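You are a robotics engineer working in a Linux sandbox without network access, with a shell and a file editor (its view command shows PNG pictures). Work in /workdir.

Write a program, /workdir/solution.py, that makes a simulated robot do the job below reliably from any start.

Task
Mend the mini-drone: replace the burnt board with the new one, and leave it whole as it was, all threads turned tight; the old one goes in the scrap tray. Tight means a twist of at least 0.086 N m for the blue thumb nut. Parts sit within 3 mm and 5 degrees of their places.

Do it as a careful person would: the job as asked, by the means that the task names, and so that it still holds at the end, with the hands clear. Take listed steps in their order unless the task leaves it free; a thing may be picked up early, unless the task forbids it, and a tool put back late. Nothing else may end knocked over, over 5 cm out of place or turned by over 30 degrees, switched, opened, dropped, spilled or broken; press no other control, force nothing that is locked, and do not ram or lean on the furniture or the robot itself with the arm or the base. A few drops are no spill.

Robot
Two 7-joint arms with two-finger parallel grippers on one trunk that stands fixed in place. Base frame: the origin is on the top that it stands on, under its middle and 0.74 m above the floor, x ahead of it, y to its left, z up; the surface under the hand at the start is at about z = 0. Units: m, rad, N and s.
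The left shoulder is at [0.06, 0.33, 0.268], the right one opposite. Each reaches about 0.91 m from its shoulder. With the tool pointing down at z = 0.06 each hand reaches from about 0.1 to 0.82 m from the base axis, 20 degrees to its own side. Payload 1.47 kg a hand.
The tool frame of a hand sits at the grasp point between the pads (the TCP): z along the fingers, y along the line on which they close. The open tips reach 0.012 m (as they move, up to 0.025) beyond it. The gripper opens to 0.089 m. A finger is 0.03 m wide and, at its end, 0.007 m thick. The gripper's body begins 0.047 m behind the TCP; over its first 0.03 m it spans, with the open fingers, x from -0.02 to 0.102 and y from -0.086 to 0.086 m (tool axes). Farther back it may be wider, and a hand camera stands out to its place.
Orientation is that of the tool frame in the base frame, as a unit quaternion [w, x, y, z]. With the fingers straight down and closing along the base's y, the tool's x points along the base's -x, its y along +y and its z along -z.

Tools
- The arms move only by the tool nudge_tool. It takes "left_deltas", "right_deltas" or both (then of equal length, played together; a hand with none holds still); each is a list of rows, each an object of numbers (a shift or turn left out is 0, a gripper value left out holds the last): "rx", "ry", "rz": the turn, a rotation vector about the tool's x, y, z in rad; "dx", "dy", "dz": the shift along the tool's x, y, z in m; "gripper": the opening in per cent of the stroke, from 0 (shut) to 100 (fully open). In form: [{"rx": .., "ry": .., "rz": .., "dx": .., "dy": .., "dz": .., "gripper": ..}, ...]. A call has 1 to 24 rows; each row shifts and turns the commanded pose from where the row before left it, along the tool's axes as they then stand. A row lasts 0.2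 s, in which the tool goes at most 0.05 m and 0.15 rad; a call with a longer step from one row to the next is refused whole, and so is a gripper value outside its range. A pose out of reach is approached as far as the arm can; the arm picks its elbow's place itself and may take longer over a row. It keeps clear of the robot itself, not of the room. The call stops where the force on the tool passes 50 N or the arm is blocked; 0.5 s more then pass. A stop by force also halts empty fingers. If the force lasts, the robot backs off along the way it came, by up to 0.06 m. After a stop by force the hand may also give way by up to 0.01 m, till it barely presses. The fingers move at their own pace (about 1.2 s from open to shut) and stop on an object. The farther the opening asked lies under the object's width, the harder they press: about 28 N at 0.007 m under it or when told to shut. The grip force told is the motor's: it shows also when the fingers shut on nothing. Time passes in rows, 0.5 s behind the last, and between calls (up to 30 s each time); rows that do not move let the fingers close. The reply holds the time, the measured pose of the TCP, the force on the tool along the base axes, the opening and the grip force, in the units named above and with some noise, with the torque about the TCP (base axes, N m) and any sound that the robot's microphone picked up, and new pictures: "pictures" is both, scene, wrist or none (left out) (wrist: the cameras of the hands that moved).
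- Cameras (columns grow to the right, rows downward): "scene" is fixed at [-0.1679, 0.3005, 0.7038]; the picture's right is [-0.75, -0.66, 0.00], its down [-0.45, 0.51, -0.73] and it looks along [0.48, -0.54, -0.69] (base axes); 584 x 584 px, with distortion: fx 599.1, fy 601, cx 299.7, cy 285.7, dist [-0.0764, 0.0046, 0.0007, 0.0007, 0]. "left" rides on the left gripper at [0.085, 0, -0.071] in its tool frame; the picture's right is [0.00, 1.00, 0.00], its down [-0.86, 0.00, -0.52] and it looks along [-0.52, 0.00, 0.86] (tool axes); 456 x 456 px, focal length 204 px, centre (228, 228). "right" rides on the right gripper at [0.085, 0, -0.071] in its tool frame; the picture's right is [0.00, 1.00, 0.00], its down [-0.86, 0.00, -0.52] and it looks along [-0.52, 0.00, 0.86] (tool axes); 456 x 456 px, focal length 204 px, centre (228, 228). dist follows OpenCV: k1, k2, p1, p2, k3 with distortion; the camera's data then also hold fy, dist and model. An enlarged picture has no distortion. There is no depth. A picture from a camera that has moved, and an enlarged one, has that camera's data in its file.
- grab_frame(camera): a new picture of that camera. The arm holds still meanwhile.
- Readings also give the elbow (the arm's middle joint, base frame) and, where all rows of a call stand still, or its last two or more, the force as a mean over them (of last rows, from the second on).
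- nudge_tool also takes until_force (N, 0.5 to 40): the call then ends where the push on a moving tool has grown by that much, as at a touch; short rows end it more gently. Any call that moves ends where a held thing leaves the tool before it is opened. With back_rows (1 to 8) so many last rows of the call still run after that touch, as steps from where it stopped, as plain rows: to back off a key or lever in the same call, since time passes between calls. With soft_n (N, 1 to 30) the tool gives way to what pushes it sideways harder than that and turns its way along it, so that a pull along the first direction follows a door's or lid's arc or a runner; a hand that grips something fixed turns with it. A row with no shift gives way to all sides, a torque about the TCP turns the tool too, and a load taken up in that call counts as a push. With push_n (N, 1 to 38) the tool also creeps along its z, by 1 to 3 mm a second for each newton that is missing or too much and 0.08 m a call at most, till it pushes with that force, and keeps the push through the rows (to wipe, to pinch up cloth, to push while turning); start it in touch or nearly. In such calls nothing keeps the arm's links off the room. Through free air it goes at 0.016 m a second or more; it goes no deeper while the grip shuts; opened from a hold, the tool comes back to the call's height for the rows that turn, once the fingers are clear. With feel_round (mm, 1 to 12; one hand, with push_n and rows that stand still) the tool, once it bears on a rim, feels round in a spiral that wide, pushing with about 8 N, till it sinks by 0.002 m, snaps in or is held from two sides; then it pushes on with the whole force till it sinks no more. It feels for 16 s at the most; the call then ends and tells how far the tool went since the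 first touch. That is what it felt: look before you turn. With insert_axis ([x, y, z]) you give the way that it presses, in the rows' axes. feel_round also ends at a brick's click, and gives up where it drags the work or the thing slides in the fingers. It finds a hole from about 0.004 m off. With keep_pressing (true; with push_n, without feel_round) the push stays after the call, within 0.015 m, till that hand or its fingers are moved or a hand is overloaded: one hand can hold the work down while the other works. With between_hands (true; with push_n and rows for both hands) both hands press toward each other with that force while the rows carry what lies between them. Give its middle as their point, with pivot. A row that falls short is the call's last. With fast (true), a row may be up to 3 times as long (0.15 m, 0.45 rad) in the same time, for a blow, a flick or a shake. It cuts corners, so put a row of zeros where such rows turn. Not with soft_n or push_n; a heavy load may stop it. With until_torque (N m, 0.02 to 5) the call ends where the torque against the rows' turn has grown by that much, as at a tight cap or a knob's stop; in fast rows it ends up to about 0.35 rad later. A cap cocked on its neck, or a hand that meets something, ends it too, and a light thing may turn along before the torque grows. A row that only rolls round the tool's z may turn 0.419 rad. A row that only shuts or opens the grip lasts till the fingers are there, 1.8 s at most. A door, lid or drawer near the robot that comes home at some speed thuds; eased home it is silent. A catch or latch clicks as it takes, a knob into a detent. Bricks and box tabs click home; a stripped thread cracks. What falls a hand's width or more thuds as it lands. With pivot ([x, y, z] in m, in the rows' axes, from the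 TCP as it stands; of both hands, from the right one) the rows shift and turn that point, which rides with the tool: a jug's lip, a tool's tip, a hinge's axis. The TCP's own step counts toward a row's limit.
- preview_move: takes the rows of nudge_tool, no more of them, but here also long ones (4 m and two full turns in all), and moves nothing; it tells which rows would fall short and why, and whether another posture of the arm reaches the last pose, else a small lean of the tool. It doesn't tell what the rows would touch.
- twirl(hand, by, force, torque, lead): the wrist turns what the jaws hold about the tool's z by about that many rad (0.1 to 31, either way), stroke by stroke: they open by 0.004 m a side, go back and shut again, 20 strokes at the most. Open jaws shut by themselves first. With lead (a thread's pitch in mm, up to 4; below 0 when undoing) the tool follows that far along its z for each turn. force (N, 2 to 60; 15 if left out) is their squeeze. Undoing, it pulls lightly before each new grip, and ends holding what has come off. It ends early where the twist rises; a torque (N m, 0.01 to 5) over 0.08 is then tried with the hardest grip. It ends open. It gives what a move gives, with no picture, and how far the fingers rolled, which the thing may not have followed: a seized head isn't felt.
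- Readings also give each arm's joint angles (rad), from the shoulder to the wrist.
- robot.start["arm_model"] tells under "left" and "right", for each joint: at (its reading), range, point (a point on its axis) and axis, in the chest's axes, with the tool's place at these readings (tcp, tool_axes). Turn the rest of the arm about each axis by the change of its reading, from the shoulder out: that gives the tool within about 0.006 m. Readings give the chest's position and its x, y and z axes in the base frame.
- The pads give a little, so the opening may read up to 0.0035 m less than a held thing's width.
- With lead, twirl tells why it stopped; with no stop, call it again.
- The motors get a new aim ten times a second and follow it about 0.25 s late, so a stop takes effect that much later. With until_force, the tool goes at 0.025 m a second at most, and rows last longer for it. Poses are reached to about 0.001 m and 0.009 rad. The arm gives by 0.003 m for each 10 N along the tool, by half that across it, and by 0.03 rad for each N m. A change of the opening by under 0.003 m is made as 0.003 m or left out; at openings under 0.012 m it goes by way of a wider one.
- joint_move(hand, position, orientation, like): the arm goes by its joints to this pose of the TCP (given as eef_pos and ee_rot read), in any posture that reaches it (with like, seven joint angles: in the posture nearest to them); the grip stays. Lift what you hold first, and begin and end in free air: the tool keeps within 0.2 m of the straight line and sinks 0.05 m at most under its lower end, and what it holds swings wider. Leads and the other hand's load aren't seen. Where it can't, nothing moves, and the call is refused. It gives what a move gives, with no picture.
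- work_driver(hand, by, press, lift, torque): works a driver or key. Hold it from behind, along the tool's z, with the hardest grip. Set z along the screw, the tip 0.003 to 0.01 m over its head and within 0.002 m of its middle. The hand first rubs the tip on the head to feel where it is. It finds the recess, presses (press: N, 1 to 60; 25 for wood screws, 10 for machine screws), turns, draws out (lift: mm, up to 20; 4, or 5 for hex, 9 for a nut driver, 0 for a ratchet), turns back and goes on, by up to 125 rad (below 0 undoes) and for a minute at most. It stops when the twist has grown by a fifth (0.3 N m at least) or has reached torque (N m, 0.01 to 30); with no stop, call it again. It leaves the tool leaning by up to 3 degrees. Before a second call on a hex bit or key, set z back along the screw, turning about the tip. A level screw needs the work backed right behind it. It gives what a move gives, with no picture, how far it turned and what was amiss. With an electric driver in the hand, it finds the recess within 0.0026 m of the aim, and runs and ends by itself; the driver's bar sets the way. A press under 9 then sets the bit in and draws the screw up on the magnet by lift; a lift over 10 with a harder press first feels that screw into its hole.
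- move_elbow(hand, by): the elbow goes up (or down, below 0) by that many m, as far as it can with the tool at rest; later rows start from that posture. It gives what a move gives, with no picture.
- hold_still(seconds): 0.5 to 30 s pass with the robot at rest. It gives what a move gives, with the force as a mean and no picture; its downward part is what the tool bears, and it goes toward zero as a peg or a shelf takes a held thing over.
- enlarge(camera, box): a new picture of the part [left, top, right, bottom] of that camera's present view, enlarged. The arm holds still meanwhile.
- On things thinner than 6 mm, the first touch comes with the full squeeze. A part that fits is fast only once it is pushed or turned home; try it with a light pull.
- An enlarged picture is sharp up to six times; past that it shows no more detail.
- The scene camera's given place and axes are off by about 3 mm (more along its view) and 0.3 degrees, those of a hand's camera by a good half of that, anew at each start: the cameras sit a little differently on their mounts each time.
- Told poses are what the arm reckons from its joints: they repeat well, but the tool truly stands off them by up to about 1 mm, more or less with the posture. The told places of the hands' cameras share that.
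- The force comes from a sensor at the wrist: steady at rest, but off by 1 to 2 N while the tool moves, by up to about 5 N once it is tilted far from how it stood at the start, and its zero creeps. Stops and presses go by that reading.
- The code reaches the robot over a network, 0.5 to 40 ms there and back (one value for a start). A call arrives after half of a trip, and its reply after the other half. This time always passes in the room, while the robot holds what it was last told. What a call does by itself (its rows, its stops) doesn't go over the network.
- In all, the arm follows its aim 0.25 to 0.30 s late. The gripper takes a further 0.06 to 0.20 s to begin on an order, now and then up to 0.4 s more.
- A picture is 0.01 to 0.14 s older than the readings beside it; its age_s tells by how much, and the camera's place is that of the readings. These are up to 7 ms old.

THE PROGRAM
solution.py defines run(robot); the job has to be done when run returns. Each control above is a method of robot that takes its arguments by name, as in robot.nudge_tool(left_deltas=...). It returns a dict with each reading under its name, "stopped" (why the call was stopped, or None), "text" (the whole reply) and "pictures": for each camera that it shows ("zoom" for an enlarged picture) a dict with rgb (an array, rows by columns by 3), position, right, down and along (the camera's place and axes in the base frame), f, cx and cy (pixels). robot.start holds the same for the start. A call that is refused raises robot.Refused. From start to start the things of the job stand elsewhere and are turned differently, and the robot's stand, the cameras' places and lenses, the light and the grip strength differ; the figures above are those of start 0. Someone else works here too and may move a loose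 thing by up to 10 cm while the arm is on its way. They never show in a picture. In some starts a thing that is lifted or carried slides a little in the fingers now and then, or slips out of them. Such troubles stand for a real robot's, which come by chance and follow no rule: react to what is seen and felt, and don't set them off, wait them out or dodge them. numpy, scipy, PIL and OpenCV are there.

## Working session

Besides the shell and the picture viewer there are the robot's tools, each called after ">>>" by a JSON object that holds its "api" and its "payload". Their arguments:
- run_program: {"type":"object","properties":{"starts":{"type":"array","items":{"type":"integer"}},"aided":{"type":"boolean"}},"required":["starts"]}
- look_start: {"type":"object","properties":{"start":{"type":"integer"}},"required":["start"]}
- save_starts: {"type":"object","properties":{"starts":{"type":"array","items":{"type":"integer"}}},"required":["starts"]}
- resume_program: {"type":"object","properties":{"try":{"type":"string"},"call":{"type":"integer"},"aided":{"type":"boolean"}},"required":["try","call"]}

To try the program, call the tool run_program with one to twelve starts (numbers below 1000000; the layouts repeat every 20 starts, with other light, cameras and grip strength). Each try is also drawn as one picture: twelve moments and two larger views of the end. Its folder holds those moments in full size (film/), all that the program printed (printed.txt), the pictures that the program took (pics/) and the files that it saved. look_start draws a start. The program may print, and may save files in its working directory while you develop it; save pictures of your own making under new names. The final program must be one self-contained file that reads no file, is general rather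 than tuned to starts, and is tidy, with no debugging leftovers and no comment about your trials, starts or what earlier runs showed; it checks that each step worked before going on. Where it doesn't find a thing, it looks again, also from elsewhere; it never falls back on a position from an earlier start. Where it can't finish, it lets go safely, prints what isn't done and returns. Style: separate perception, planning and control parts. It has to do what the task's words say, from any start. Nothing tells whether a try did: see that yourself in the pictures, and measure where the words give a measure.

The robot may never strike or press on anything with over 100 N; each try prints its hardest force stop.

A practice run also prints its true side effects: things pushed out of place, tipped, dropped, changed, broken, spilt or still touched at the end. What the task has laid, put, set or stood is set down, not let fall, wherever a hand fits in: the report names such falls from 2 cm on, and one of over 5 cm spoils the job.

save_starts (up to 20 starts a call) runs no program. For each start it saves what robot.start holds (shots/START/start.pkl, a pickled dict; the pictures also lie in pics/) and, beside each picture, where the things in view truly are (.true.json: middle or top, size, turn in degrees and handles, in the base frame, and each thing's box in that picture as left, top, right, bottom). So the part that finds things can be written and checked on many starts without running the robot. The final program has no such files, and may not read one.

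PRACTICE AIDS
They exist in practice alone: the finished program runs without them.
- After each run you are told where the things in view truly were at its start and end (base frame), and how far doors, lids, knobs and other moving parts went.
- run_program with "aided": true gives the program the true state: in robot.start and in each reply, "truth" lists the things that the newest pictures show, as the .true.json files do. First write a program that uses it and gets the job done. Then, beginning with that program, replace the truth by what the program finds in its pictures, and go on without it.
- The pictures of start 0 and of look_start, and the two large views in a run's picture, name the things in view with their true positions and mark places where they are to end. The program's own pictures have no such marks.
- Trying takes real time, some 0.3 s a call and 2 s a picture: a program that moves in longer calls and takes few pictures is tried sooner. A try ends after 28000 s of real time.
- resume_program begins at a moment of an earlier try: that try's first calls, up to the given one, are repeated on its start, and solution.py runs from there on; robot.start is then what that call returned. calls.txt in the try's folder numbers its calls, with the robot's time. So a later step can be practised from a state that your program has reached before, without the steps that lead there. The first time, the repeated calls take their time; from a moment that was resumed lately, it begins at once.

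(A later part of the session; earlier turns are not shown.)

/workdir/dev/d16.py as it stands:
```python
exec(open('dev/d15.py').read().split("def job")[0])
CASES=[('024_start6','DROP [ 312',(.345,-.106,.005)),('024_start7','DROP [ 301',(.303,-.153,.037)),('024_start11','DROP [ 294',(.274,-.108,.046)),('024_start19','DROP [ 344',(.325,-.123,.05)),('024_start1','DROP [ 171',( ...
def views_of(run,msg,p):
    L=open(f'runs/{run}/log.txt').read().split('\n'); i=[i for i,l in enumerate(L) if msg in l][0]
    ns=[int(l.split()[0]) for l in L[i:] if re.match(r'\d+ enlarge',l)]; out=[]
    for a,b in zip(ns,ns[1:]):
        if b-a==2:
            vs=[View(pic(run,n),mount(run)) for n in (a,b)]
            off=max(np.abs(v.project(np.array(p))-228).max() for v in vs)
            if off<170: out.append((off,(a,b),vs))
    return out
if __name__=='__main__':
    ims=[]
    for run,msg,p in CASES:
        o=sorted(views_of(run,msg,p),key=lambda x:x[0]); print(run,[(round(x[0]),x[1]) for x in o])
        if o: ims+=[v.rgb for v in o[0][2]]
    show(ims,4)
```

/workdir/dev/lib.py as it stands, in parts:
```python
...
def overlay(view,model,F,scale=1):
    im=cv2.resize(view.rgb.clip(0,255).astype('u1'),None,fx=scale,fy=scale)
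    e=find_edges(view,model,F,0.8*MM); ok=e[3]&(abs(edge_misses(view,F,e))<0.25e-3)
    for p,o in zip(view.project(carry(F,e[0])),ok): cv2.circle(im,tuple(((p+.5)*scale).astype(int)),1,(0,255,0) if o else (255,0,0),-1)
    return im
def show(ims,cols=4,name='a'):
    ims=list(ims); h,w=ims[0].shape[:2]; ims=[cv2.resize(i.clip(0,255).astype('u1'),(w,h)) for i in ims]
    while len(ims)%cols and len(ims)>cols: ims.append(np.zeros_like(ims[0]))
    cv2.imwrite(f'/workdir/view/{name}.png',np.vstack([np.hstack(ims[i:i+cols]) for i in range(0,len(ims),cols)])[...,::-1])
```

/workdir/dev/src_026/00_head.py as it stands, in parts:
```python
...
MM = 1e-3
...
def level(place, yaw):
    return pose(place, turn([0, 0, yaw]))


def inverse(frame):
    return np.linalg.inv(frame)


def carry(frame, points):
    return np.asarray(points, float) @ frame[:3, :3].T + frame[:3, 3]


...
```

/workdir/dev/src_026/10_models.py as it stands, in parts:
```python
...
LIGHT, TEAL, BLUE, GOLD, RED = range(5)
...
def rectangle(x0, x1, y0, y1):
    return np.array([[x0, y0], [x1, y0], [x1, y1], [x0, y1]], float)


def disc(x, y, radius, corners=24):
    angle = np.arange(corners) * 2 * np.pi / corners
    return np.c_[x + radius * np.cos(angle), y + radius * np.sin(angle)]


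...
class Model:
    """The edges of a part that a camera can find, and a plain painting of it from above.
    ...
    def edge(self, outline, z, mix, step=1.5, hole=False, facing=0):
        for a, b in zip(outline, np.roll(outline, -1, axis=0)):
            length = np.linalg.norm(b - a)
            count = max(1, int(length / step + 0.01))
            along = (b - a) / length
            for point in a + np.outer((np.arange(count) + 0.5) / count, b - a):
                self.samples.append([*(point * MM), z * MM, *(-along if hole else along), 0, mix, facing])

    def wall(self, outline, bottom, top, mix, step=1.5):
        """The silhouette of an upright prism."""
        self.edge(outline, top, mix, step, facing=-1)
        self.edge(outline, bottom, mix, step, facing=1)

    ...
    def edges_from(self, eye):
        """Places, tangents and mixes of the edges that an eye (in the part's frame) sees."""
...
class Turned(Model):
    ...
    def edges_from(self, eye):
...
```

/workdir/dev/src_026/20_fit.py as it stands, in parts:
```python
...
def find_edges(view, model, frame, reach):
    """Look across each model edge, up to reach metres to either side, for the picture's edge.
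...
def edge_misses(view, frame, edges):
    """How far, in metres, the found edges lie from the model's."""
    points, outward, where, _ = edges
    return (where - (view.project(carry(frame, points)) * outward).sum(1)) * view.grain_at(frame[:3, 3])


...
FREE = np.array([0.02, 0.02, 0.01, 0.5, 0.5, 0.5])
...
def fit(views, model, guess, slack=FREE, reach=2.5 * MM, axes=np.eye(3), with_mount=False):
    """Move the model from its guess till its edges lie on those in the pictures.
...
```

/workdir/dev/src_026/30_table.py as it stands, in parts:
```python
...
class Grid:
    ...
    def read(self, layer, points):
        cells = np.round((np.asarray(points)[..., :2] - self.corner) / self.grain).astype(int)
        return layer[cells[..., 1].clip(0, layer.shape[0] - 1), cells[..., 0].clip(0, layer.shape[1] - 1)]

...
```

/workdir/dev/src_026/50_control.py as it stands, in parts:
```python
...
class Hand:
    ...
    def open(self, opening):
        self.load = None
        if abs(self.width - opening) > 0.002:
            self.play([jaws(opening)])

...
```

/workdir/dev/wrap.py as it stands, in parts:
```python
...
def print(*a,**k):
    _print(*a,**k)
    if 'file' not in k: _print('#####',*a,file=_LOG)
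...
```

View /workdir/view/a.png

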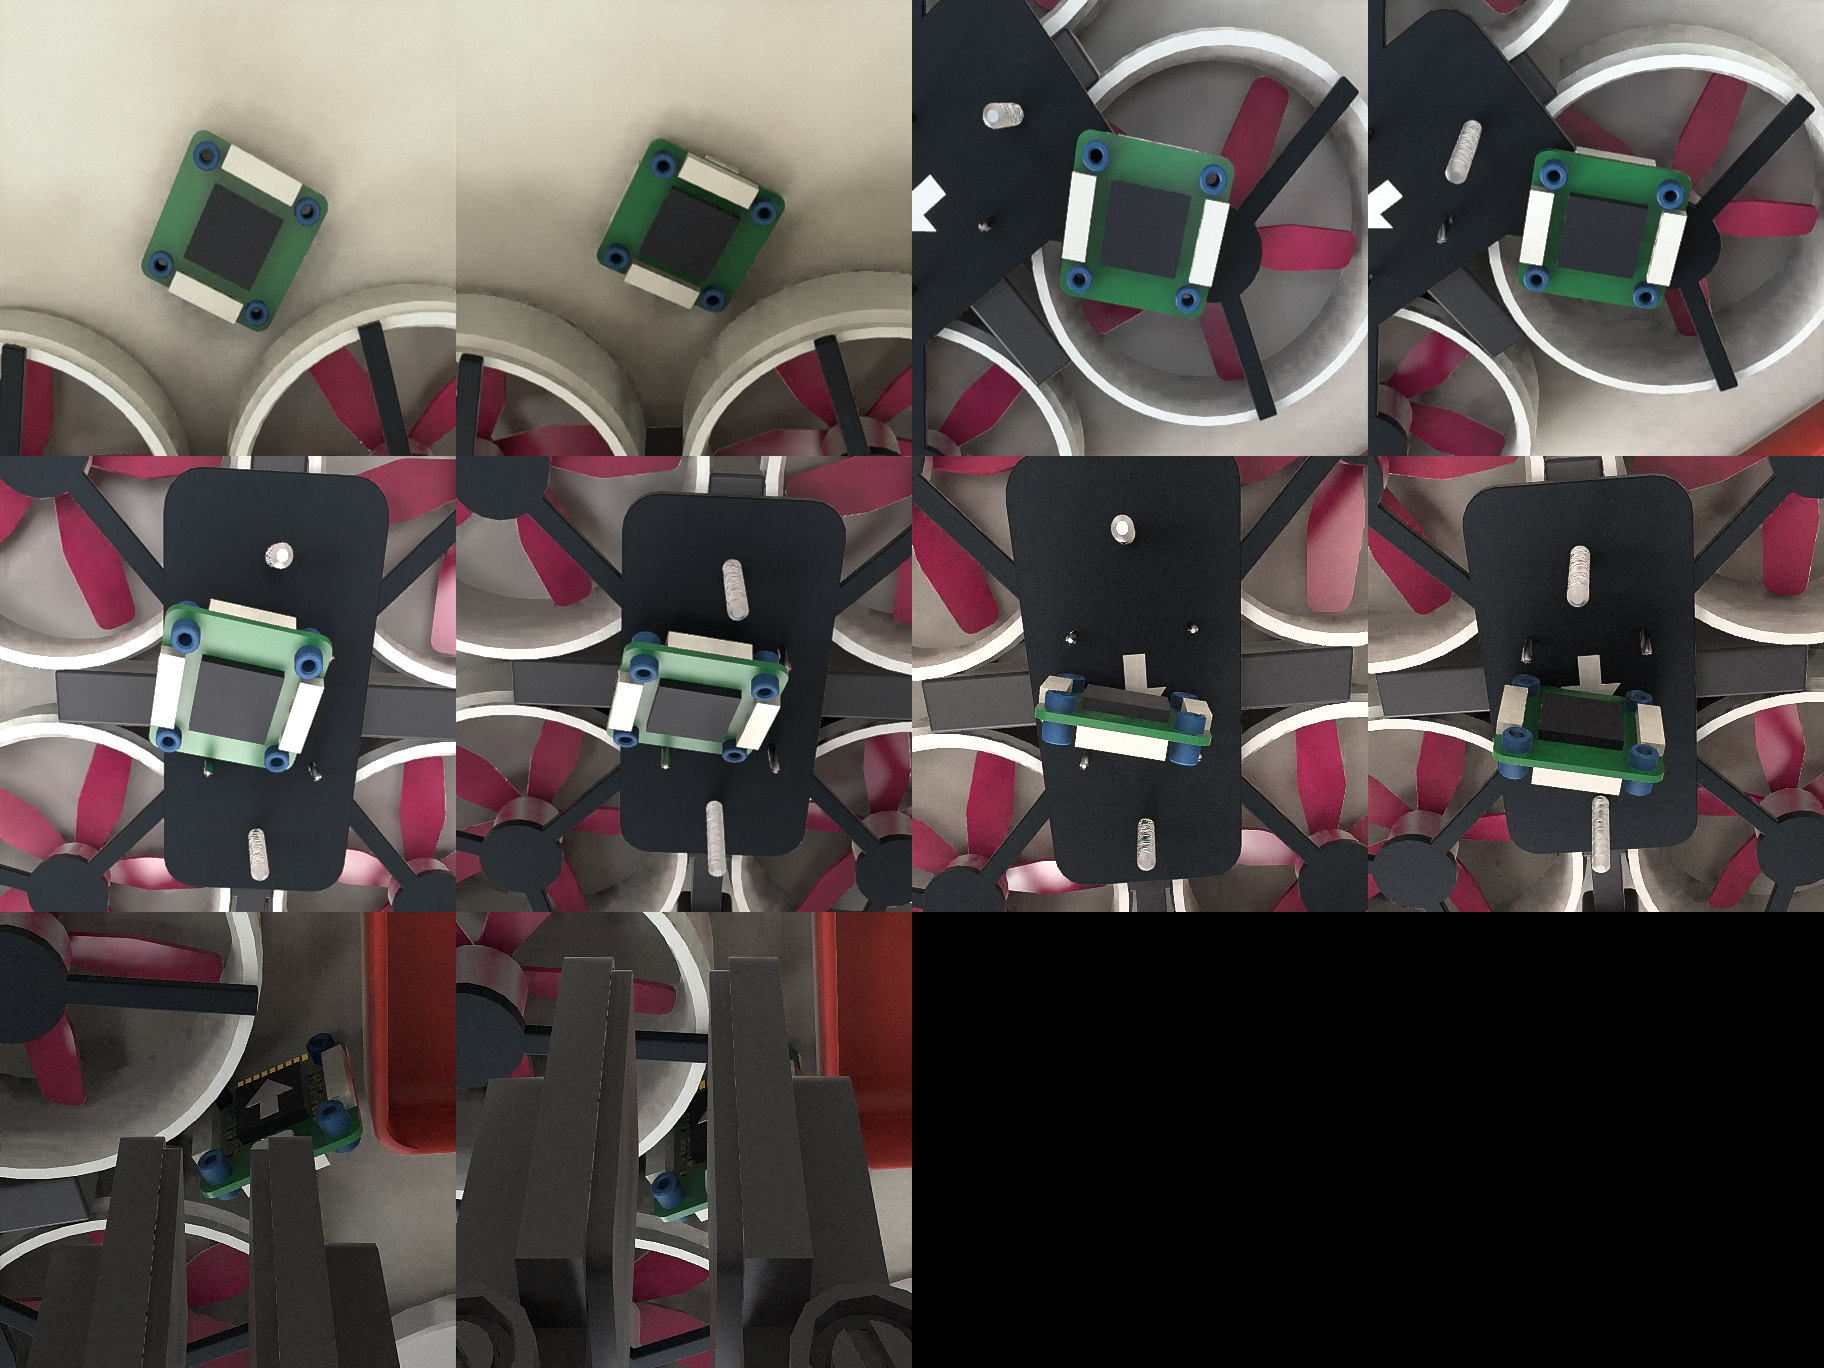

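```bash
cd /workdir; cat > dev/d17.py <<'EOF'
exec(open('dev/d16.py').read().split("if __name__=='__main__':\n    ims=[]\n    for run,msg")[0])
from scipy.optimize import least_squares
def under(p):
    m=Model('under',(34,34,9)); sx0,sx1,sy,sz,pz,gz,cx0,cx1,cy,cz,hb=p
    for side in(1,-1):
        m.wall(rectangle(*sorted((side*sx0,side*sx1)),-sy,sy),pz,sz,LIGHT)
        for end in(1,-1):
            m.edge(disc(end*12.75,side*12.75,3,16),gz,BLUE,facing=-1); m.edge(disc(end*12.75,side*12.75,1.42,10),gz,BLUE,hole=True)
    m.edge(rectangle(cx0,cx1,-cy,cy),cz,TEAL,hole=True,facing=-1); m.edge(rectangle(cx0,cx1,-cy,cy),pz,TEAL,hole=True,facing=1)
    return m
p=np.array([12.8,17.28,8.82,8.9,5.8,8.9,-8,8,8,8,17.])
data=[]
for (run,msg,c),yaw,z in zip(CASES[:2],(64,34),(0,0.032)):
    for off,ns,vs in sorted(views_of(run,msg,c),key=lambda x:x[0])[:3]:
        best=max((fit(vs,under(p),level([c[0],c[1],z],np.radians(yaw+k*90)),FREE,3*MM) for k in range(2)),key=lambda x:x[1]); data.append([vs,best[0]]); print(run,ns,P(best[0]),best[1])
for it in range(4):
    m=under(p); E=[[find_edges(v,m,F,1.2*MM) for v in vs] for vs,F in data]; n0=len(m.samples)
    def res(q):
        mm=under(q); out=[]
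        for (vs,F),es in zip(data,E):
            for v,e in zip(vs,es):
                a=m.edges_from(carry(inverse(F),v.eye))[0]; A=np.array(m.samples)[:,:3]; idx=[np.argmin(np.linalg.norm(A-x,axis=1)) for x in e[0]]
                B=np.array(mm.samples)[:,:3] if len(mm.samples)==n0 else A
                out.append(edge_misses(v,F,(B[idx],*e[1:]))[e[3]]*1e3)
        return np.r_[np.concatenate(out),(q-p)*0.1]
    p=least_squares(res,p,loss='cauchy',f_scale=0.2,diff_step=1e-5,max_nfev=6).x; print(p)
    for d in data: d[1],q=fit(d[0],under(p),d[1],FREE); print('  ',P(d[1]),round(q,2),end='')
    print()
show([overlay(v,under(p),F,2)[200:750,200:750] for vs,F in data[::3] for v in vs],4)
EOF
python dev/d17.py | cut -c1-260
```

```text
024_start6 (242, 244) [344.85 -105.42 0.75] y153.5 t0.4 0.5993589743589743
024_start6 (300, 302) [345.23 -105.35 1.34] y153.7 t1.2 0.4967948717948718
024_start6 (390, 392) [344.90 -105.12 0.12] y153.7 t0.8 0.6480263157894737
024_start7 (465, 467) [304.03 -151.34 32.88] y124.4 t0.2 0.6348122866894198
024_start7 (401, 403) [304.26 -150.99 33.63] y124.4 t0.9 0.6348122866894198
024_start7 (343, 345) [304.25 -151.06 32.87] y124.5 t0.4 0.6177474402730375
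[12.8  17.28  8.82  8.9   5.8   8.9  -8.    8.    8.    8.   17.  ]
   [344.85 -105.42 0.76] y153.5 t0.4 0.59   [345.25 -105.35 1.39] y153.7 t1.2 0.49   [344.90 -105.12 0.12] y153.7 t0.8 0.65   [304.05 -151.34 32.90] y124.4 t0.2 0.63   [304.26 -150.99 33.63] y124.4 t0.9 0.63   [304.26 -151.06 32.86] y124.5 t0.3 0.62
[12.8  17.28  8.82  8.9   5.8   8.9  -8.    8.    8.    8.   17.  ]
   [344.85 -105.42 0.74] y153.5 t0.4 0.59   [345.25 -105.35 1.39] y153.7 t1.2 0.5   [344.90 -105.12 0.12] y153.7 t0.8 0.65   [304.04 -151.35 32.88] y124.4 t0.1 0.63   [304.26 -150.99 33.63] y124.4 t0.9 0.63   [304.25 -151.05 32.87] y124.5 t0.4 0.62
[12.8  17.28  8.82  8.9   5.8   8.9  -8.    8.    8.    8.   17.  ]
   [344.85 -105.42 0.74] y153.5 t0.4 0.59   [345.26 -105.35 1.39] y153.7 t1.3 0.5   [344.91 -105.12 0.13] y153.7 t0.9 0.65   [304.04 -151.34 32.89] y124.4 t0.1 0.63   [304.26 -150.99 33.63] y124.4 t0.9 0.63   [304.25 -151.07 32.84] y124.5 t0.3 0.62
[12.8  17.28  8.82  8.9   5.8   8.9  -8.    8.    8.    8.   17.  ]
   [344.85 -105.42 0.76] y153.5 t0.4 0.59   [345.27 -105.35 1.40] y153.7 t1.3 0.49   [344.91 -105.11 0.14] y153.7 t0.9 0.65   [304.04 -151.35 32.88] y124.4 t0.1 0.63   [304.25 -150.99 33.63] y124.4 t0.9 0.63   [304.24 -151.07 32.83] y124.5 t0.3 0.61
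```

View /workdir/view/a.png

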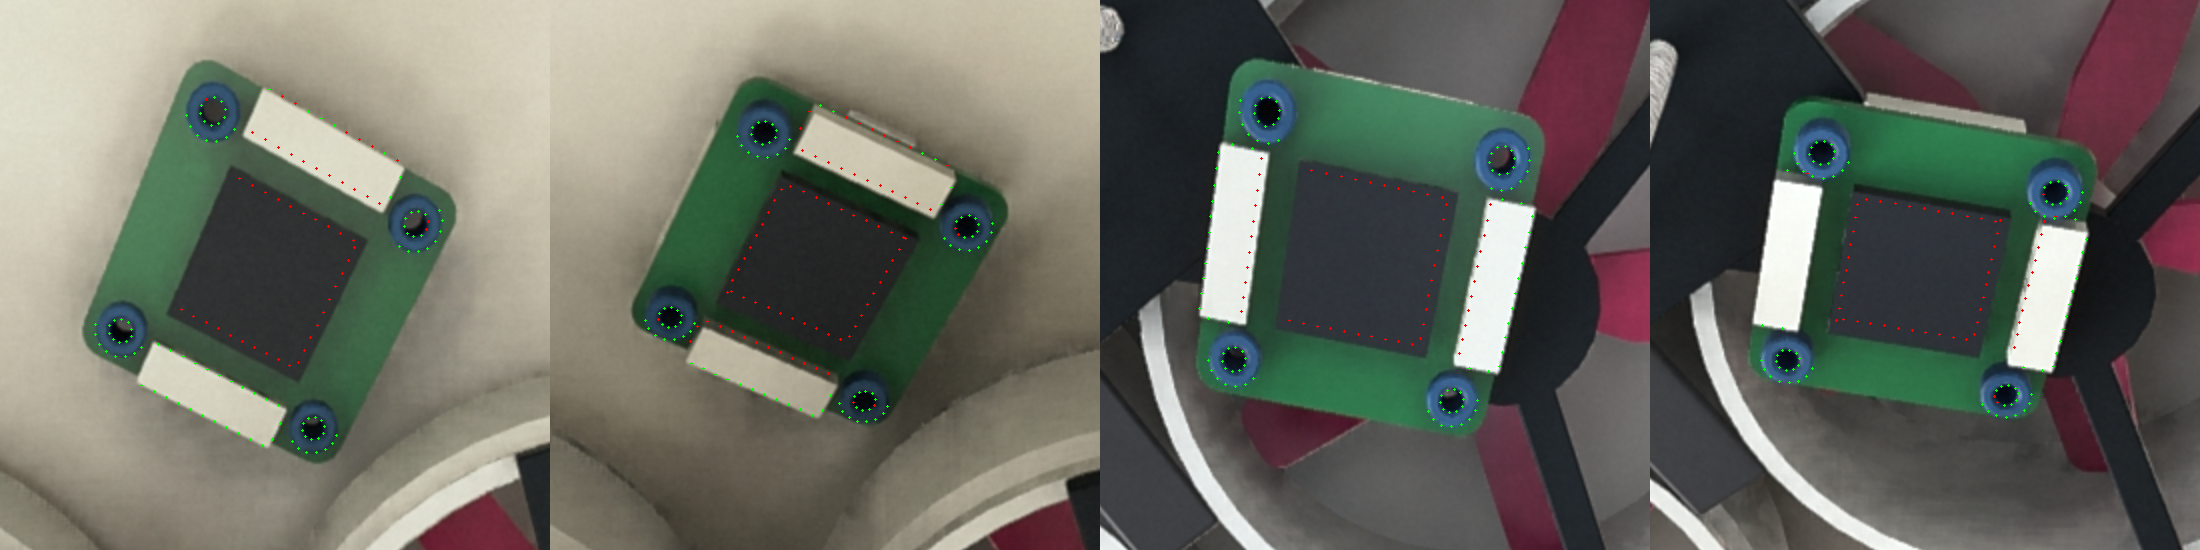

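```bash
cd /workdir; ls; ls src dev | head -100; wc -l src/*.py; diff -r src dev/src_026 && echo same; cat build.sh
```

```text
__pycache__
build.sh
dev
layouts.txt
pics
runs
shots
solution.py
src
start0
view
dev:
60_job_old.txt
audit.py
base.py
cases.pkl
ctx.sh
d1.py
d10.py
d11.py
d12.py
d13.py
d14.py
d15.py
d16.py
d17.py
d2.py
d3.py
d4.py
d5.py
d6.py
d7.py
d8.py
d9.py
e1.py
e2.py
e3.py
e4.py
e5.py
e6.py
e7.py
ed.py
hold.py
kin.py
lg.sh
lg2.sh
lib.py
maps.py
sheet.py
src_026
sub.py
t1.py
tl.sh
tt.py
v.py
v2.py
wrap.py
x1.py
x2.py
x3.py
x4.py
x5.py
x6.py
x7.py
x8.py

src:
00_head.py
10_models.py
20_fit.py
30_table.py
40_plan.py
50_control.py
60_bench.py
70_job.py
  107 src/00_head.py
  242 src/10_models.py
  143 src/20_fit.py
  264 src/30_table.py
  319 src/40_plan.py
  263 src/50_control.py
  207 src/60_bench.py
  325 src/70_job.py
 1870 total
same
#!/bin/sh
# ./build.sh [dev/extra.py ...] : src/*.py (+ extras) -> solution.py
cd /workdir && cat src/*.py "$@" > solution.py && python -m py_compile solution.py && wc -l solution.py
```

```bash
cd /workdir; cat src/00_head.py src/10_models.py src/20_fit.py
```

```text
"""Mend the mini-drone: swap its burnt board for the new one and close it up again.

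The left hand does the work; the right one holds the drone down while the nuts are screwed on.

Parts of this file:
  geometry    rigid poses as 4 x 4 matrices
  models      shapes and sizes of the parts
  perception  colour maps of the table, and edge fits of the models in close pictures
  planning    arm postures, free places on the table and grasps
  control     guarded moves, grips and screwing strokes
  tracking    looking for the parts, and noting where they are
  job         the steps of the repair, each one checked before the next
"""
import collections
import copy
import itertools
import re

import cv2
import numpy as np
from scipy.spatial.transform import Rotation

MM = 1e-3


class Trouble(Exception):
    """The job can't be finished."""


class Setback(Trouble):
    """A step went wrong, and may be tried again."""


# ======================================================================================
# Geometry
# ======================================================================================

def turn(vector):
    return Rotation.from_rotvec(vector).as_matrix()


def turn_vector(matrix):
    return Rotation.from_matrix(matrix[:3, :3]).as_rotvec()


def pose(place=(0, 0, 0), axes=np.eye(3)):
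    out = np.eye(4)
    out[:3, :3], out[:3, 3] = axes, place
    return out


def level(place, yaw):
    return pose(place, turn([0, 0, yaw]))


def inverse(frame):
    return np.linalg.inv(frame)


def carry(frame, points):
    return np.asarray(points, float) @ frame[:3, :3].T + frame[:3, 3]


def shifted(frame, by):
    return pose(frame[:3, 3] + by, frame[:3, :3])


def raised(frame, by):
    return shifted(frame, [0, 0, by])


def box(x_range, y_range, z_range):
    return np.array(list(itertools.product(x_range, y_range, z_range)))


def wrap(angle):
    return (angle + np.pi) % (2 * np.pi) - np.pi


def heading(angle):
    return np.array([np.cos(angle), np.sin(angle), 0.0])


def yaw_of(frame):
    return np.arctan2(frame[1, 0], frame[0, 0])


def tilt_of(frame):
    return np.arccos(np.clip(frame[2, 2], -1, 1))


def flat_gap(a, b):
    return float(np.hypot(a[0] - b[0], a[1] - b[1]))


HALF_TURN = level([0, 0, 0], np.pi)
FINGERS_DOWN = np.diag([-1.0, 1.0, -1.0])


def tool_pose(place, yaw):
    """Fingers straight down; the hand camera stands behind the TCP and looks toward yaw."""
    return pose(place, turn([0, 0, yaw]) @ FINGERS_DOWN)


def tool_yaw(frame):
    return np.arctan2(-frame[0, 1], frame[1, 1])


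# ======================================================================================
# Models (millimetres; origin in the middle of the underside, x toward the drone's nose)
# ======================================================================================

PLATE_Z = 0.033           # the drone's top plate above the table
STUDS = np.array([[0.031, 0, 0], [-0.031, 0, 0]])
STUD_HEIGHT = 0.028
DUCTS = box((-0.048, 0.048), (-0.048, 0.048), [0])
DUCT_RADIUS, DUCT_HEIGHT = 0.045, 0.030
PAD_HEIGHT = 0.008
TRAY_FLOOR = 0.004
PITCH = 0.0007
THREAD_LEAD = PITCH / (2 * np.pi)       # per radian
THREAD_LENGTH = 0.004     # a loose nut rests this far above its seat

# Mixes of red, green and blue that are high on one side of an edge and low on the other.
LIGHT, TEAL, BLUE, GOLD, RED = range(5)
MIXES = np.array([[0.33, 0.34, 0.33], [-1.0, 1.4, -0.4], [0.0, -1.0, 1.0], [0.7, 0.3, -0.6], [1.0, -0.6, -0.4]],
                 np.float32)


def rectangle(x0, x1, y0, y1):
    return np.array([[x0, y0], [x1, y0], [x1, y1], [x0, y1]], float)


def disc(x, y, radius, corners=24):
    angle = np.arange(corners) * 2 * np.pi / corners
    return np.c_[x + radius * np.cos(angle), y + radius * np.sin(angle)]


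def rounded(half_x, half_y, radius):
    arcs = []
    for quarter, (sx, sy) in enumerate([(1, 1), (-1, 1), (-1, -1), (1, -1)]):
        angle = (quarter + np.linspace(0, 1, 7)) * np.pi / 2
        arcs.append(np.c_[sx * (half_x - radius) + radius * np.cos(angle),
                          sy * (half_y - radius) + radius * np.sin(angle)])
    return np.vstack(arcs)


def arrow(tail, neck, tip, shaft, head):
    return np.array([[tail, -shaft], [neck, -shaft], [neck, -head], [tip, 0],
                     [neck, head], [neck, shaft], [tail, shaft]], float)


class Model:
    """The edges of a part that a camera can find, and a plain painting of it from above.

    Each edge sample has a place, a tangent with the higher value of its colour mix on the
    left, and may be seen only from eyes that face (+1) or don't face (-1) its wall.
    """

    def __init__(self, name, size):
        self.name, self.size = name, np.array(size) * MM
        self.samples, self.posts, self.paints = [], [], []

    def edge(self, outline, z, mix, step=1.5, hole=False, facing=0):
        for a, b in zip(outline, np.roll(outline, -1, axis=0)):
            length = np.linalg.norm(b - a)
            count = max(1, int(length / step + 0.01))
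            along = (b - a) / length
            for point in a + np.outer((np.arange(count) + 0.5) / count, b - a):
                self.samples.append([*(point * MM), z * MM, *(-along if hole else along), 0, mix, facing])

    def wall(self, outline, bottom, top, mix, step=1.5):
        """The silhouette of an upright prism."""
        self.edge(outline, top, mix, step, facing=-1)
        self.edge(outline, bottom, mix, step, facing=1)

    def post(self, x, y, radius, bottom, top, mix):
        """The two sides of an upright cylinder."""
        self.posts.append((np.array([x, y]) * MM, radius * MM, np.arange(bottom, top, 1.0) * MM, mix))

    def paint(self, outline, colour):
        self.paints.append((outline * MM, colour))

    def edges_from(self, eye):
        """Places, tangents and mixes of the edges that an eye (in the part's frame) sees."""
        rows = np.array(self.samples).reshape(-1, 8)
        sight = eye - rows[:, :3]
        faces = (rows[:, 4] * sight[:, 0] - rows[:, 3] * sight[:, 1]) / np.linalg.norm(sight, axis=1)
        rows = [rows[(rows[:, 7] == 0) | (rows[:, 7] * faces > 0.03)]]
        for middle, radius, heights, mix in self.posts:
            toward = eye[:2] - middle
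            if np.linalg.norm(toward) > 0.25 * eye[2]:
                side = np.array([-toward[1], toward[0]]) / np.linalg.norm(toward)
                rows += [[[*(middle + sign * radius * side), z, 0, 0, sign, mix, 0] for z in heights]
                         for sign in (1, -1)]
        rows = np.vstack(rows)
        return rows[:, :3], rows[:, 3:6], rows[:, 6].astype(int)

    def picture(self, yaw, grain):
        """The painting turned by yaw, at grain metres a pixel, and its mask."""
        fine = 4
        half = int(max(np.linalg.norm(outline, axis=1).max() for outline, _ in self.paints) / grain) + 1
        canvas = np.zeros(((2 * half + 1) * fine,) * 2 + (4,), np.uint8)
        for outline, colour in self.paints:
            points = (outline @ turn([0, 0, yaw])[:2, :2].T / grain + half + 0.5) * fine - 0.5
            cv2.fillPoly(canvas, [np.round(points).astype(np.int32)], (*colour, 255))
        canvas = cv2.resize(canvas, (2 * half + 1,) * 2, interpolation=cv2.INTER_AREA).astype(np.float32)
        return canvas[..., :3], (canvas[..., 3] > 250).astype(np.float32)


class Turned(Model):
    """A bored stack of cylinders, each (radius, bottom, top), that may be seen from any side."""

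    def __init__(self, name, size, drums, bore, mix):
        super().__init__(name, size)
        self.drums, self.bore, self.mix = np.array(drums) * MM, bore * MM, mix

    @staticmethod
    def pierced(drum, eye, points):
        """Whether the lines from the eye through the points pass through the drum."""
        sight = points - eye
        ends = np.sort((drum[1:] - eye[2]) / (sight[:, 2:] + 1e-9), axis=1)
        nearest = np.clip(-sight[:, :2] @ eye[:2] / ((sight[:, :2] ** 2).sum(1) + 1e-12), *ends.T)
        return np.linalg.norm(eye[:2] + nearest[:, None] * sight[:, :2], axis=1) < drum[0] + 0.3 * MM

    def edges_from(self, eye):
        outward = np.c_[disc(0, 0, 1, 48), np.zeros(48)]
        around, across = np.cross([0, 0, 1], outward), np.cross([0, 0, 1], eye)
        distance, edges = np.linalg.norm(eye), []
        for index, (radius, bottom, top) in enumerate(self.drums):
            rows = []
            for z, facing in ((top, -1), (bottom, 1)):
                rim, above = radius * outward + [0, 0, z], np.sign(eye[2] - z)
                rows += list(np.c_[rim, above * around][facing * above * ((eye - rim) * outward).sum(1) > 0.03 * distance])
            if np.linalg.norm(across) > 0.25 * distance:
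                rows += [[*(sign * radius * across[:2] / np.linalg.norm(across)), z, 0, 0, sign]
                         for sign in (1, -1) for z in np.arange(bottom + 0.6 * MM, top, MM)]
            rows = np.array(rows).reshape(-1, 6)
            for other in np.delete(self.drums, index, axis=0):
                rows = rows[~self.pierced(other, eye, rows[:, :3])]
            edges.append(rows)
        z = self.size[2] * (eye[2] > 0)
        if abs(eye[2] - z) > 0.35 * distance:
            edges.append(np.c_[self.bore * outward + [0, 0, z], -np.sign(eye[2]) * around][::2])
        rows = np.vstack(edges)
        return rows[:, :3], rows[:, 3:], np.full(len(rows), self.mix)


def board_model():
    board = Model("board", (34, 34, 9))
    board.paint(rounded(17, 17, 3.5), (25, 70, 45))
    board.paint(rectangle(-6.5, 10.5, -7.5, 7.5), (30, 30, 36))
    board.paint(rectangle(-17, -11.2, -4.3, 4.3), (130, 130, 130))
    board.paint(rectangle(14.6, 17, -8.5, 8.5), (140, 125, 50))
    mark = arrow(-4.63, 1.2, 8.72, 2.08, 5.77)
    board.paint(mark, (195, 190, 180))
    board.edge(mark, 7.9, LIGHT, step=0.8)
    for side in (1, -1):
        socket = rectangle(-8.82, 8.82, *sorted((side * 12.8, side * 17.28)))
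        board.paint(socket, (185, 180, 165))
        board.wall(socket, 4.8, 8.7, LIGHT)
        for end in (1, -1):
            board.paint(disc(end * 12.75, side * 12.75, 3), (25, 55, 95))
            board.edge(disc(end * 12.75, side * 12.75, 3, 16), 8.8, BLUE, facing=-1)
            board.edge(disc(end * 12.75, side * 12.75, 1.42, 10), 8.8, BLUE, hole=True)
    for y in np.arange(-4, 5) * 1.98:
        board.edge(rectangle(14.77, 17.19, y - 0.66, y + 0.66), 4.8, GOLD, step=2)
    return board


def canopy_model(vents):
    canopy = Model("canopy", (84, 45, 20))
    canopy.wall(rounded(42.08, 22.55, 9), 0, 20, TEAL, step=3)
    for x in np.arange(-15, 16, 6) if vents else ():
        canopy.edge(rectangle(x - 1.2, x + 1.2, -14, 14), 20, TEAL, step=3, hole=True)
    return canopy


def tray_model():
    tray = Model("tray", (100, 100, 22))
    tray.wall(rounded(50.1, 50.1, 8), 2, 20.5, RED, step=4)
    return tray


def plate_model():
    """The drone's bare top plate, with its studs and its arrow."""
    plate = Model("plate", (91, 48, 28))
    plate.edge(rounded(45.3, 24, 9), 0, LIGHT, step=3, hole=True, facing=-1)
    for end in (1, -1):
        plate.post(end * 31, 0, 2.14, 3, 25, LIGHT)
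        plate.wall(disc(end * 31, 0, 2.1, 20), 0, 27, LIGHT)
    mark = arrow(-8.24, -1.02, 8.36, 2.61, 7.2)
    plate.paint(rectangle(-20, 20, -20, 20), (40, 42, 50))
    plate.paint(mark, (220, 220, 220))
    plate.edge(mark, 0.35, LIGHT, step=0.8)
    return plate


def drone_model():
    """The ducted frame as it looks from above, with or without what sits on its plate."""
    drone = Model("drone", (190, 190, 33))
    drone.paint(disc(0, 0, 70), (110, 105, 100))
    for x, y in rectangle(-48, 48, -48, 48):
        drone.paint(disc(x, y, 52), (150, 145, 135))
    drone.paint(rectangle(-8, 8, -55, 55), (55, 55, 58))
    for x, y in rectangle(-48, 48, -48, 48):
        drone.paint(disc(x, y, 47), (175, 172, 168))
        drone.paint(disc(x, y, 43), (105, 92, 90))
        drone.paint(disc(x, y, 32), (95, 58, 68))
        drone.paint(disc(x, y, 12), (28, 28, 32))
    drone.paint(rounded(45, 24, 9), (32, 48, 52))
    return drone


BOARD, TRAY, PLATE, DRONE = board_model(), tray_model(), plate_model(), drone_model()
CANOPY, CANOPY_SHELL = canopy_model(vents=True), canopy_model(vents=False)
NUT = Turned("thumb nut", (16, 16, 12), [(8.06, 3.9, 11.35), (5.5, 0.3, 3.9)], 2.4, BLUE)


MOUNTED, HELD, ASIDE, ASTRAY, SCRAPPED = range(5)


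class Part:
    """A part of the drone: how it is held, where it belongs and where it was last seen."""

    def __init__(self, name, model, tip_height=0.0, gap=0.0, entry=0.0, seat=(0, 0, 0), burnt=None, state=MOUNTED):
        self.name, self.model, self.burnt, self.state = name, model, burnt, state
        self.width = model.size[1]
        self.opening = self.width + gap
        self.tip_height = tip_height        # of the fingertips over its underside
        self.entry = entry                  # height over its seat at which it meets its pins or studs
        self.seat = level(seat, 0)          # in the frame of the drone's plate
        self.quarters = {NUT: np.arange(8) / 2, CANOPY: (0, 2)}.get(model, range(4))
        self.leeway = {NUT: 0.0014, CANOPY: 0.004}.get(model, 0.003)      # one that stops no higher over its seat is in
        self.pose = None
        self.rise = 0.0                     # how far a nut stands up its thread
        self.tight = False

    @property
    def mounted(self):
        return self.state == MOUNTED

    @property
    def middle(self):
        return carry(self.pose, [0, 0, self.model.size[2] / 2])

    @property
    def toppled(self):
        return self.model is NUT and tilt_of(self.pose) > 0.5

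# ======================================================================================
# Perception: pictures and edge fits
# ======================================================================================

class View:
    """A picture with its camera.

    mount corrects the told camera in its own axes.
    """

    def __init__(self, picture, mount=np.zeros(6)):
        self.rgb = np.asarray(picture["rgb"], np.float32)
        axes = np.array([picture["right"], picture["down"], picture["along"]], float).T
        self.told = pose(picture["position"], Rotation.from_matrix(axes).as_matrix())
        self.focal = np.array([picture["f"], picture.get("fy", picture["f"])])
        self.centre = np.array([picture["cx"], picture["cy"]]) - 0.5
        self.bend = picture.get("dist", (0, 0))[:2]
        self.mixed = cv2.GaussianBlur(self.rgb @ MIXES.T, (0, 0), 1.0)
        self.correct(mount)
        self.open = np.ones(self.rgb.shape[:2], np.uint8)

    def hide(self, boxes):
        """Leave out what lies behind these boxes, each given by its corners."""
        for corners in boxes:
            cv2.fillConvexPoly(self.open, cv2.convexHull(self.project(corners).clip(-1e4, 1e4).astype(np.int32)), 0)

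    def correct(self, mount):
        self.mount = np.array(mount, float)
        self.camera = self.told @ pose(mount[:3], turn(mount[3:]))
        self.eye = self.camera[:3, 3]

    def seen_from(self, frame):
        """The same picture, with its camera given in that frame."""
        other = copy.copy(self)
        other.told = inverse(frame) @ self.told
        other.correct(self.mount)
        return other

    def project(self, points):
        local = (points - self.eye) @ self.camera[:3, :3]
        flat = local[..., :2] / np.maximum(local[..., 2:], 1e-3)
        spread = np.minimum((flat ** 2).sum(-1, keepdims=True), 1.0)
        return flat * (1 + self.bend[0] * spread + self.bend[1] * spread ** 2) * self.focal + self.centre

    def grain_at(self, point):
        """Metres a pixel at that point."""
        return float((point - self.eye) @ self.camera[:3, 2] / self.focal[0])

    def shows(self, pixels):
        last = np.array(self.rgb.shape[1::-1]) - 1
        cells = np.round(pixels).clip(0, last).astype(int)
        return np.all((pixels > 1) & (pixels < last - 1), axis=-1) & (self.open[cells[..., 1], cells[..., 0]] > 0)


def find_edges(view, model, frame, reach):
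    """Look across each model edge, up to reach metres to either side, for the picture's edge.

    Gives the samples in view, their normals in the picture, where along the normal
    the edge lies, and whether one was found.
    """
    points, tangents, mixes = model.edges_from(carry(inverse(frame), view.eye))
    pixels = view.project(carry(frame, points))
    shown = view.shows(pixels)
    points, tangents, mixes, pixels = points[shown], tangents[shown], mixes[shown], pixels[shown]
    if len(points) == 0:
        return points, pixels, np.zeros(0), np.zeros(0, bool)
    along = view.project(carry(frame, points + 1e-4 * tangents)) - pixels
    along /= np.linalg.norm(along, axis=1, keepdims=True) + 1e-12
    outward = np.c_[-along[:, 1], along[:, 0]]
    span = max(2.0, reach / view.grain_at(frame[:3, 3]))
    offsets = np.arange(-np.ceil(span) - 2, np.ceil(span) + 2.1, 0.5)
    grid = (pixels[:, None] + offsets[None, :, None] * outward[:, None]).astype(np.float32)
    rows = np.arange(len(points))
    profile = cv2.remap(view.mixed, grid[..., 0], grid[..., 1], cv2.INTER_LINEAR,
                        borderMode=cv2.BORDER_REPLICATE)[rows, :, mixes]
    fall, offsets = profile[:, :-4] - profile[:, 4:], offsets[2:-2]
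    peak = (fall[:, 1:-1] >= fall[:, :-2]) & (fall[:, 1:-1] > fall[:, 2:])
    best = 1 + np.argmax(peak * fall[:, 1:-1] * np.exp(-0.5 * (offsets[1:-1] / span) ** 2), axis=1)
    before, top, after = fall[rows, best - 1], fall[rows, best], fall[rows, best + 1]
    found = peak[rows, best - 1] & (top > 4)
    for mix in set(mixes):
        found[mixes == mix] &= top[mixes == mix] > 0.2 * np.percentile(top[mixes == mix], 80)
    offset = offsets[best] + 0.25 * (after - before) / np.maximum(2 * top - before - after, 1e-6) * found
    return points, outward, (pixels * outward).sum(1) + offset, found


def edge_misses(view, frame, edges):
    """How far, in metres, the found edges lie from the model's."""
    points, outward, where, _ = edges
    return (where - (view.project(carry(frame, points)) * outward).sum(1)) * view.grain_at(frame[:3, 3])


def support(views, model, frame):
    """The share of the model's edges that the pictures bear out."""
    hits = []
    for view in views:
        edges = find_edges(view, model, frame, 0.8 * MM)
        near = max(0.25 * MM, 0.7 * view.grain_at(frame[:3, 3]))
        hits.append(edges[3] & (np.abs(edge_misses(view, frame, edges)) < near))
    hits = np.concatenate(hits)
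    return hits.sum() / max(len(hits), 30)


# How far a fit may stray from its guess: along x, y and z, and turning about them.
FREE = np.array([0.02, 0.02, 0.01, 0.5, 0.5, 0.5])
LYING = np.array([0.02, 0.02, 0.003, 2e-4, 2e-4, 0.5])
AT_HEIGHT = np.array([0.02, 0.02, 2e-5, 2e-4, 2e-4, 0.5])
IN_JAWS = np.array([0.002, 0.0005, 0.005, 0.002, 0.1, 0.005])      # in the tool's axes
MOUNT_SLACK = np.array([0.002, 0.002, 0.004, 0.003, 0.003, 0.003])


def fit(views, model, guess, slack=FREE, reach=2.5 * MM, axes=np.eye(3), with_mount=False):
    """Move the model from its guess till its edges lie on those in the pictures.

    With with_mount the hand camera's mount is corrected too. Gives the pose and its support.
    """
    def apply(values):
        if with_mount:
            for view in views:
                view.correct(values[6:])
        return pivot @ pose(values[:3], turn(values[3:6])) @ inverse(pivot) @ guess

    def misses(values):
        frame = apply(values)
        return np.concatenate([edge_misses(view, frame, found)[found[3]] for view, found in zip(views, edges)])

    pivot = pose(carry(guess, [0, 0, model.size[2] / 2]), axes)
    values = np.r_[np.zeros(6), views[0].mount] if with_mount else np.zeros(6)
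    slack = np.r_[slack, MOUNT_SLACK] if with_mount else slack
    for span in np.geomspace(reach, 0.5 * MM, 7):
        edges = [find_edges(view, model, apply(values), span) for view in views]
        if sum(found[3].sum() for found in edges) < 12:
            return apply(values), 0.0
        for _ in range(3):
            miss = misses(values)
            slope = np.array([misses(values + step) - miss for step in 1e-6 * np.eye(len(values))]).T / 1e-6
            weight = 1 / (1 + (miss / (0.3 * span)) ** 2) ** 2 / (0.6 * span) ** 2
            values = values - np.linalg.solve(slope.T @ (weight[:, None] * slope) + np.diag(slack ** -2.0),
                                              slope.T @ (weight * miss) + values / slack ** 2)
    frame = apply(values)
    return frame, support(views, model, frame)
```

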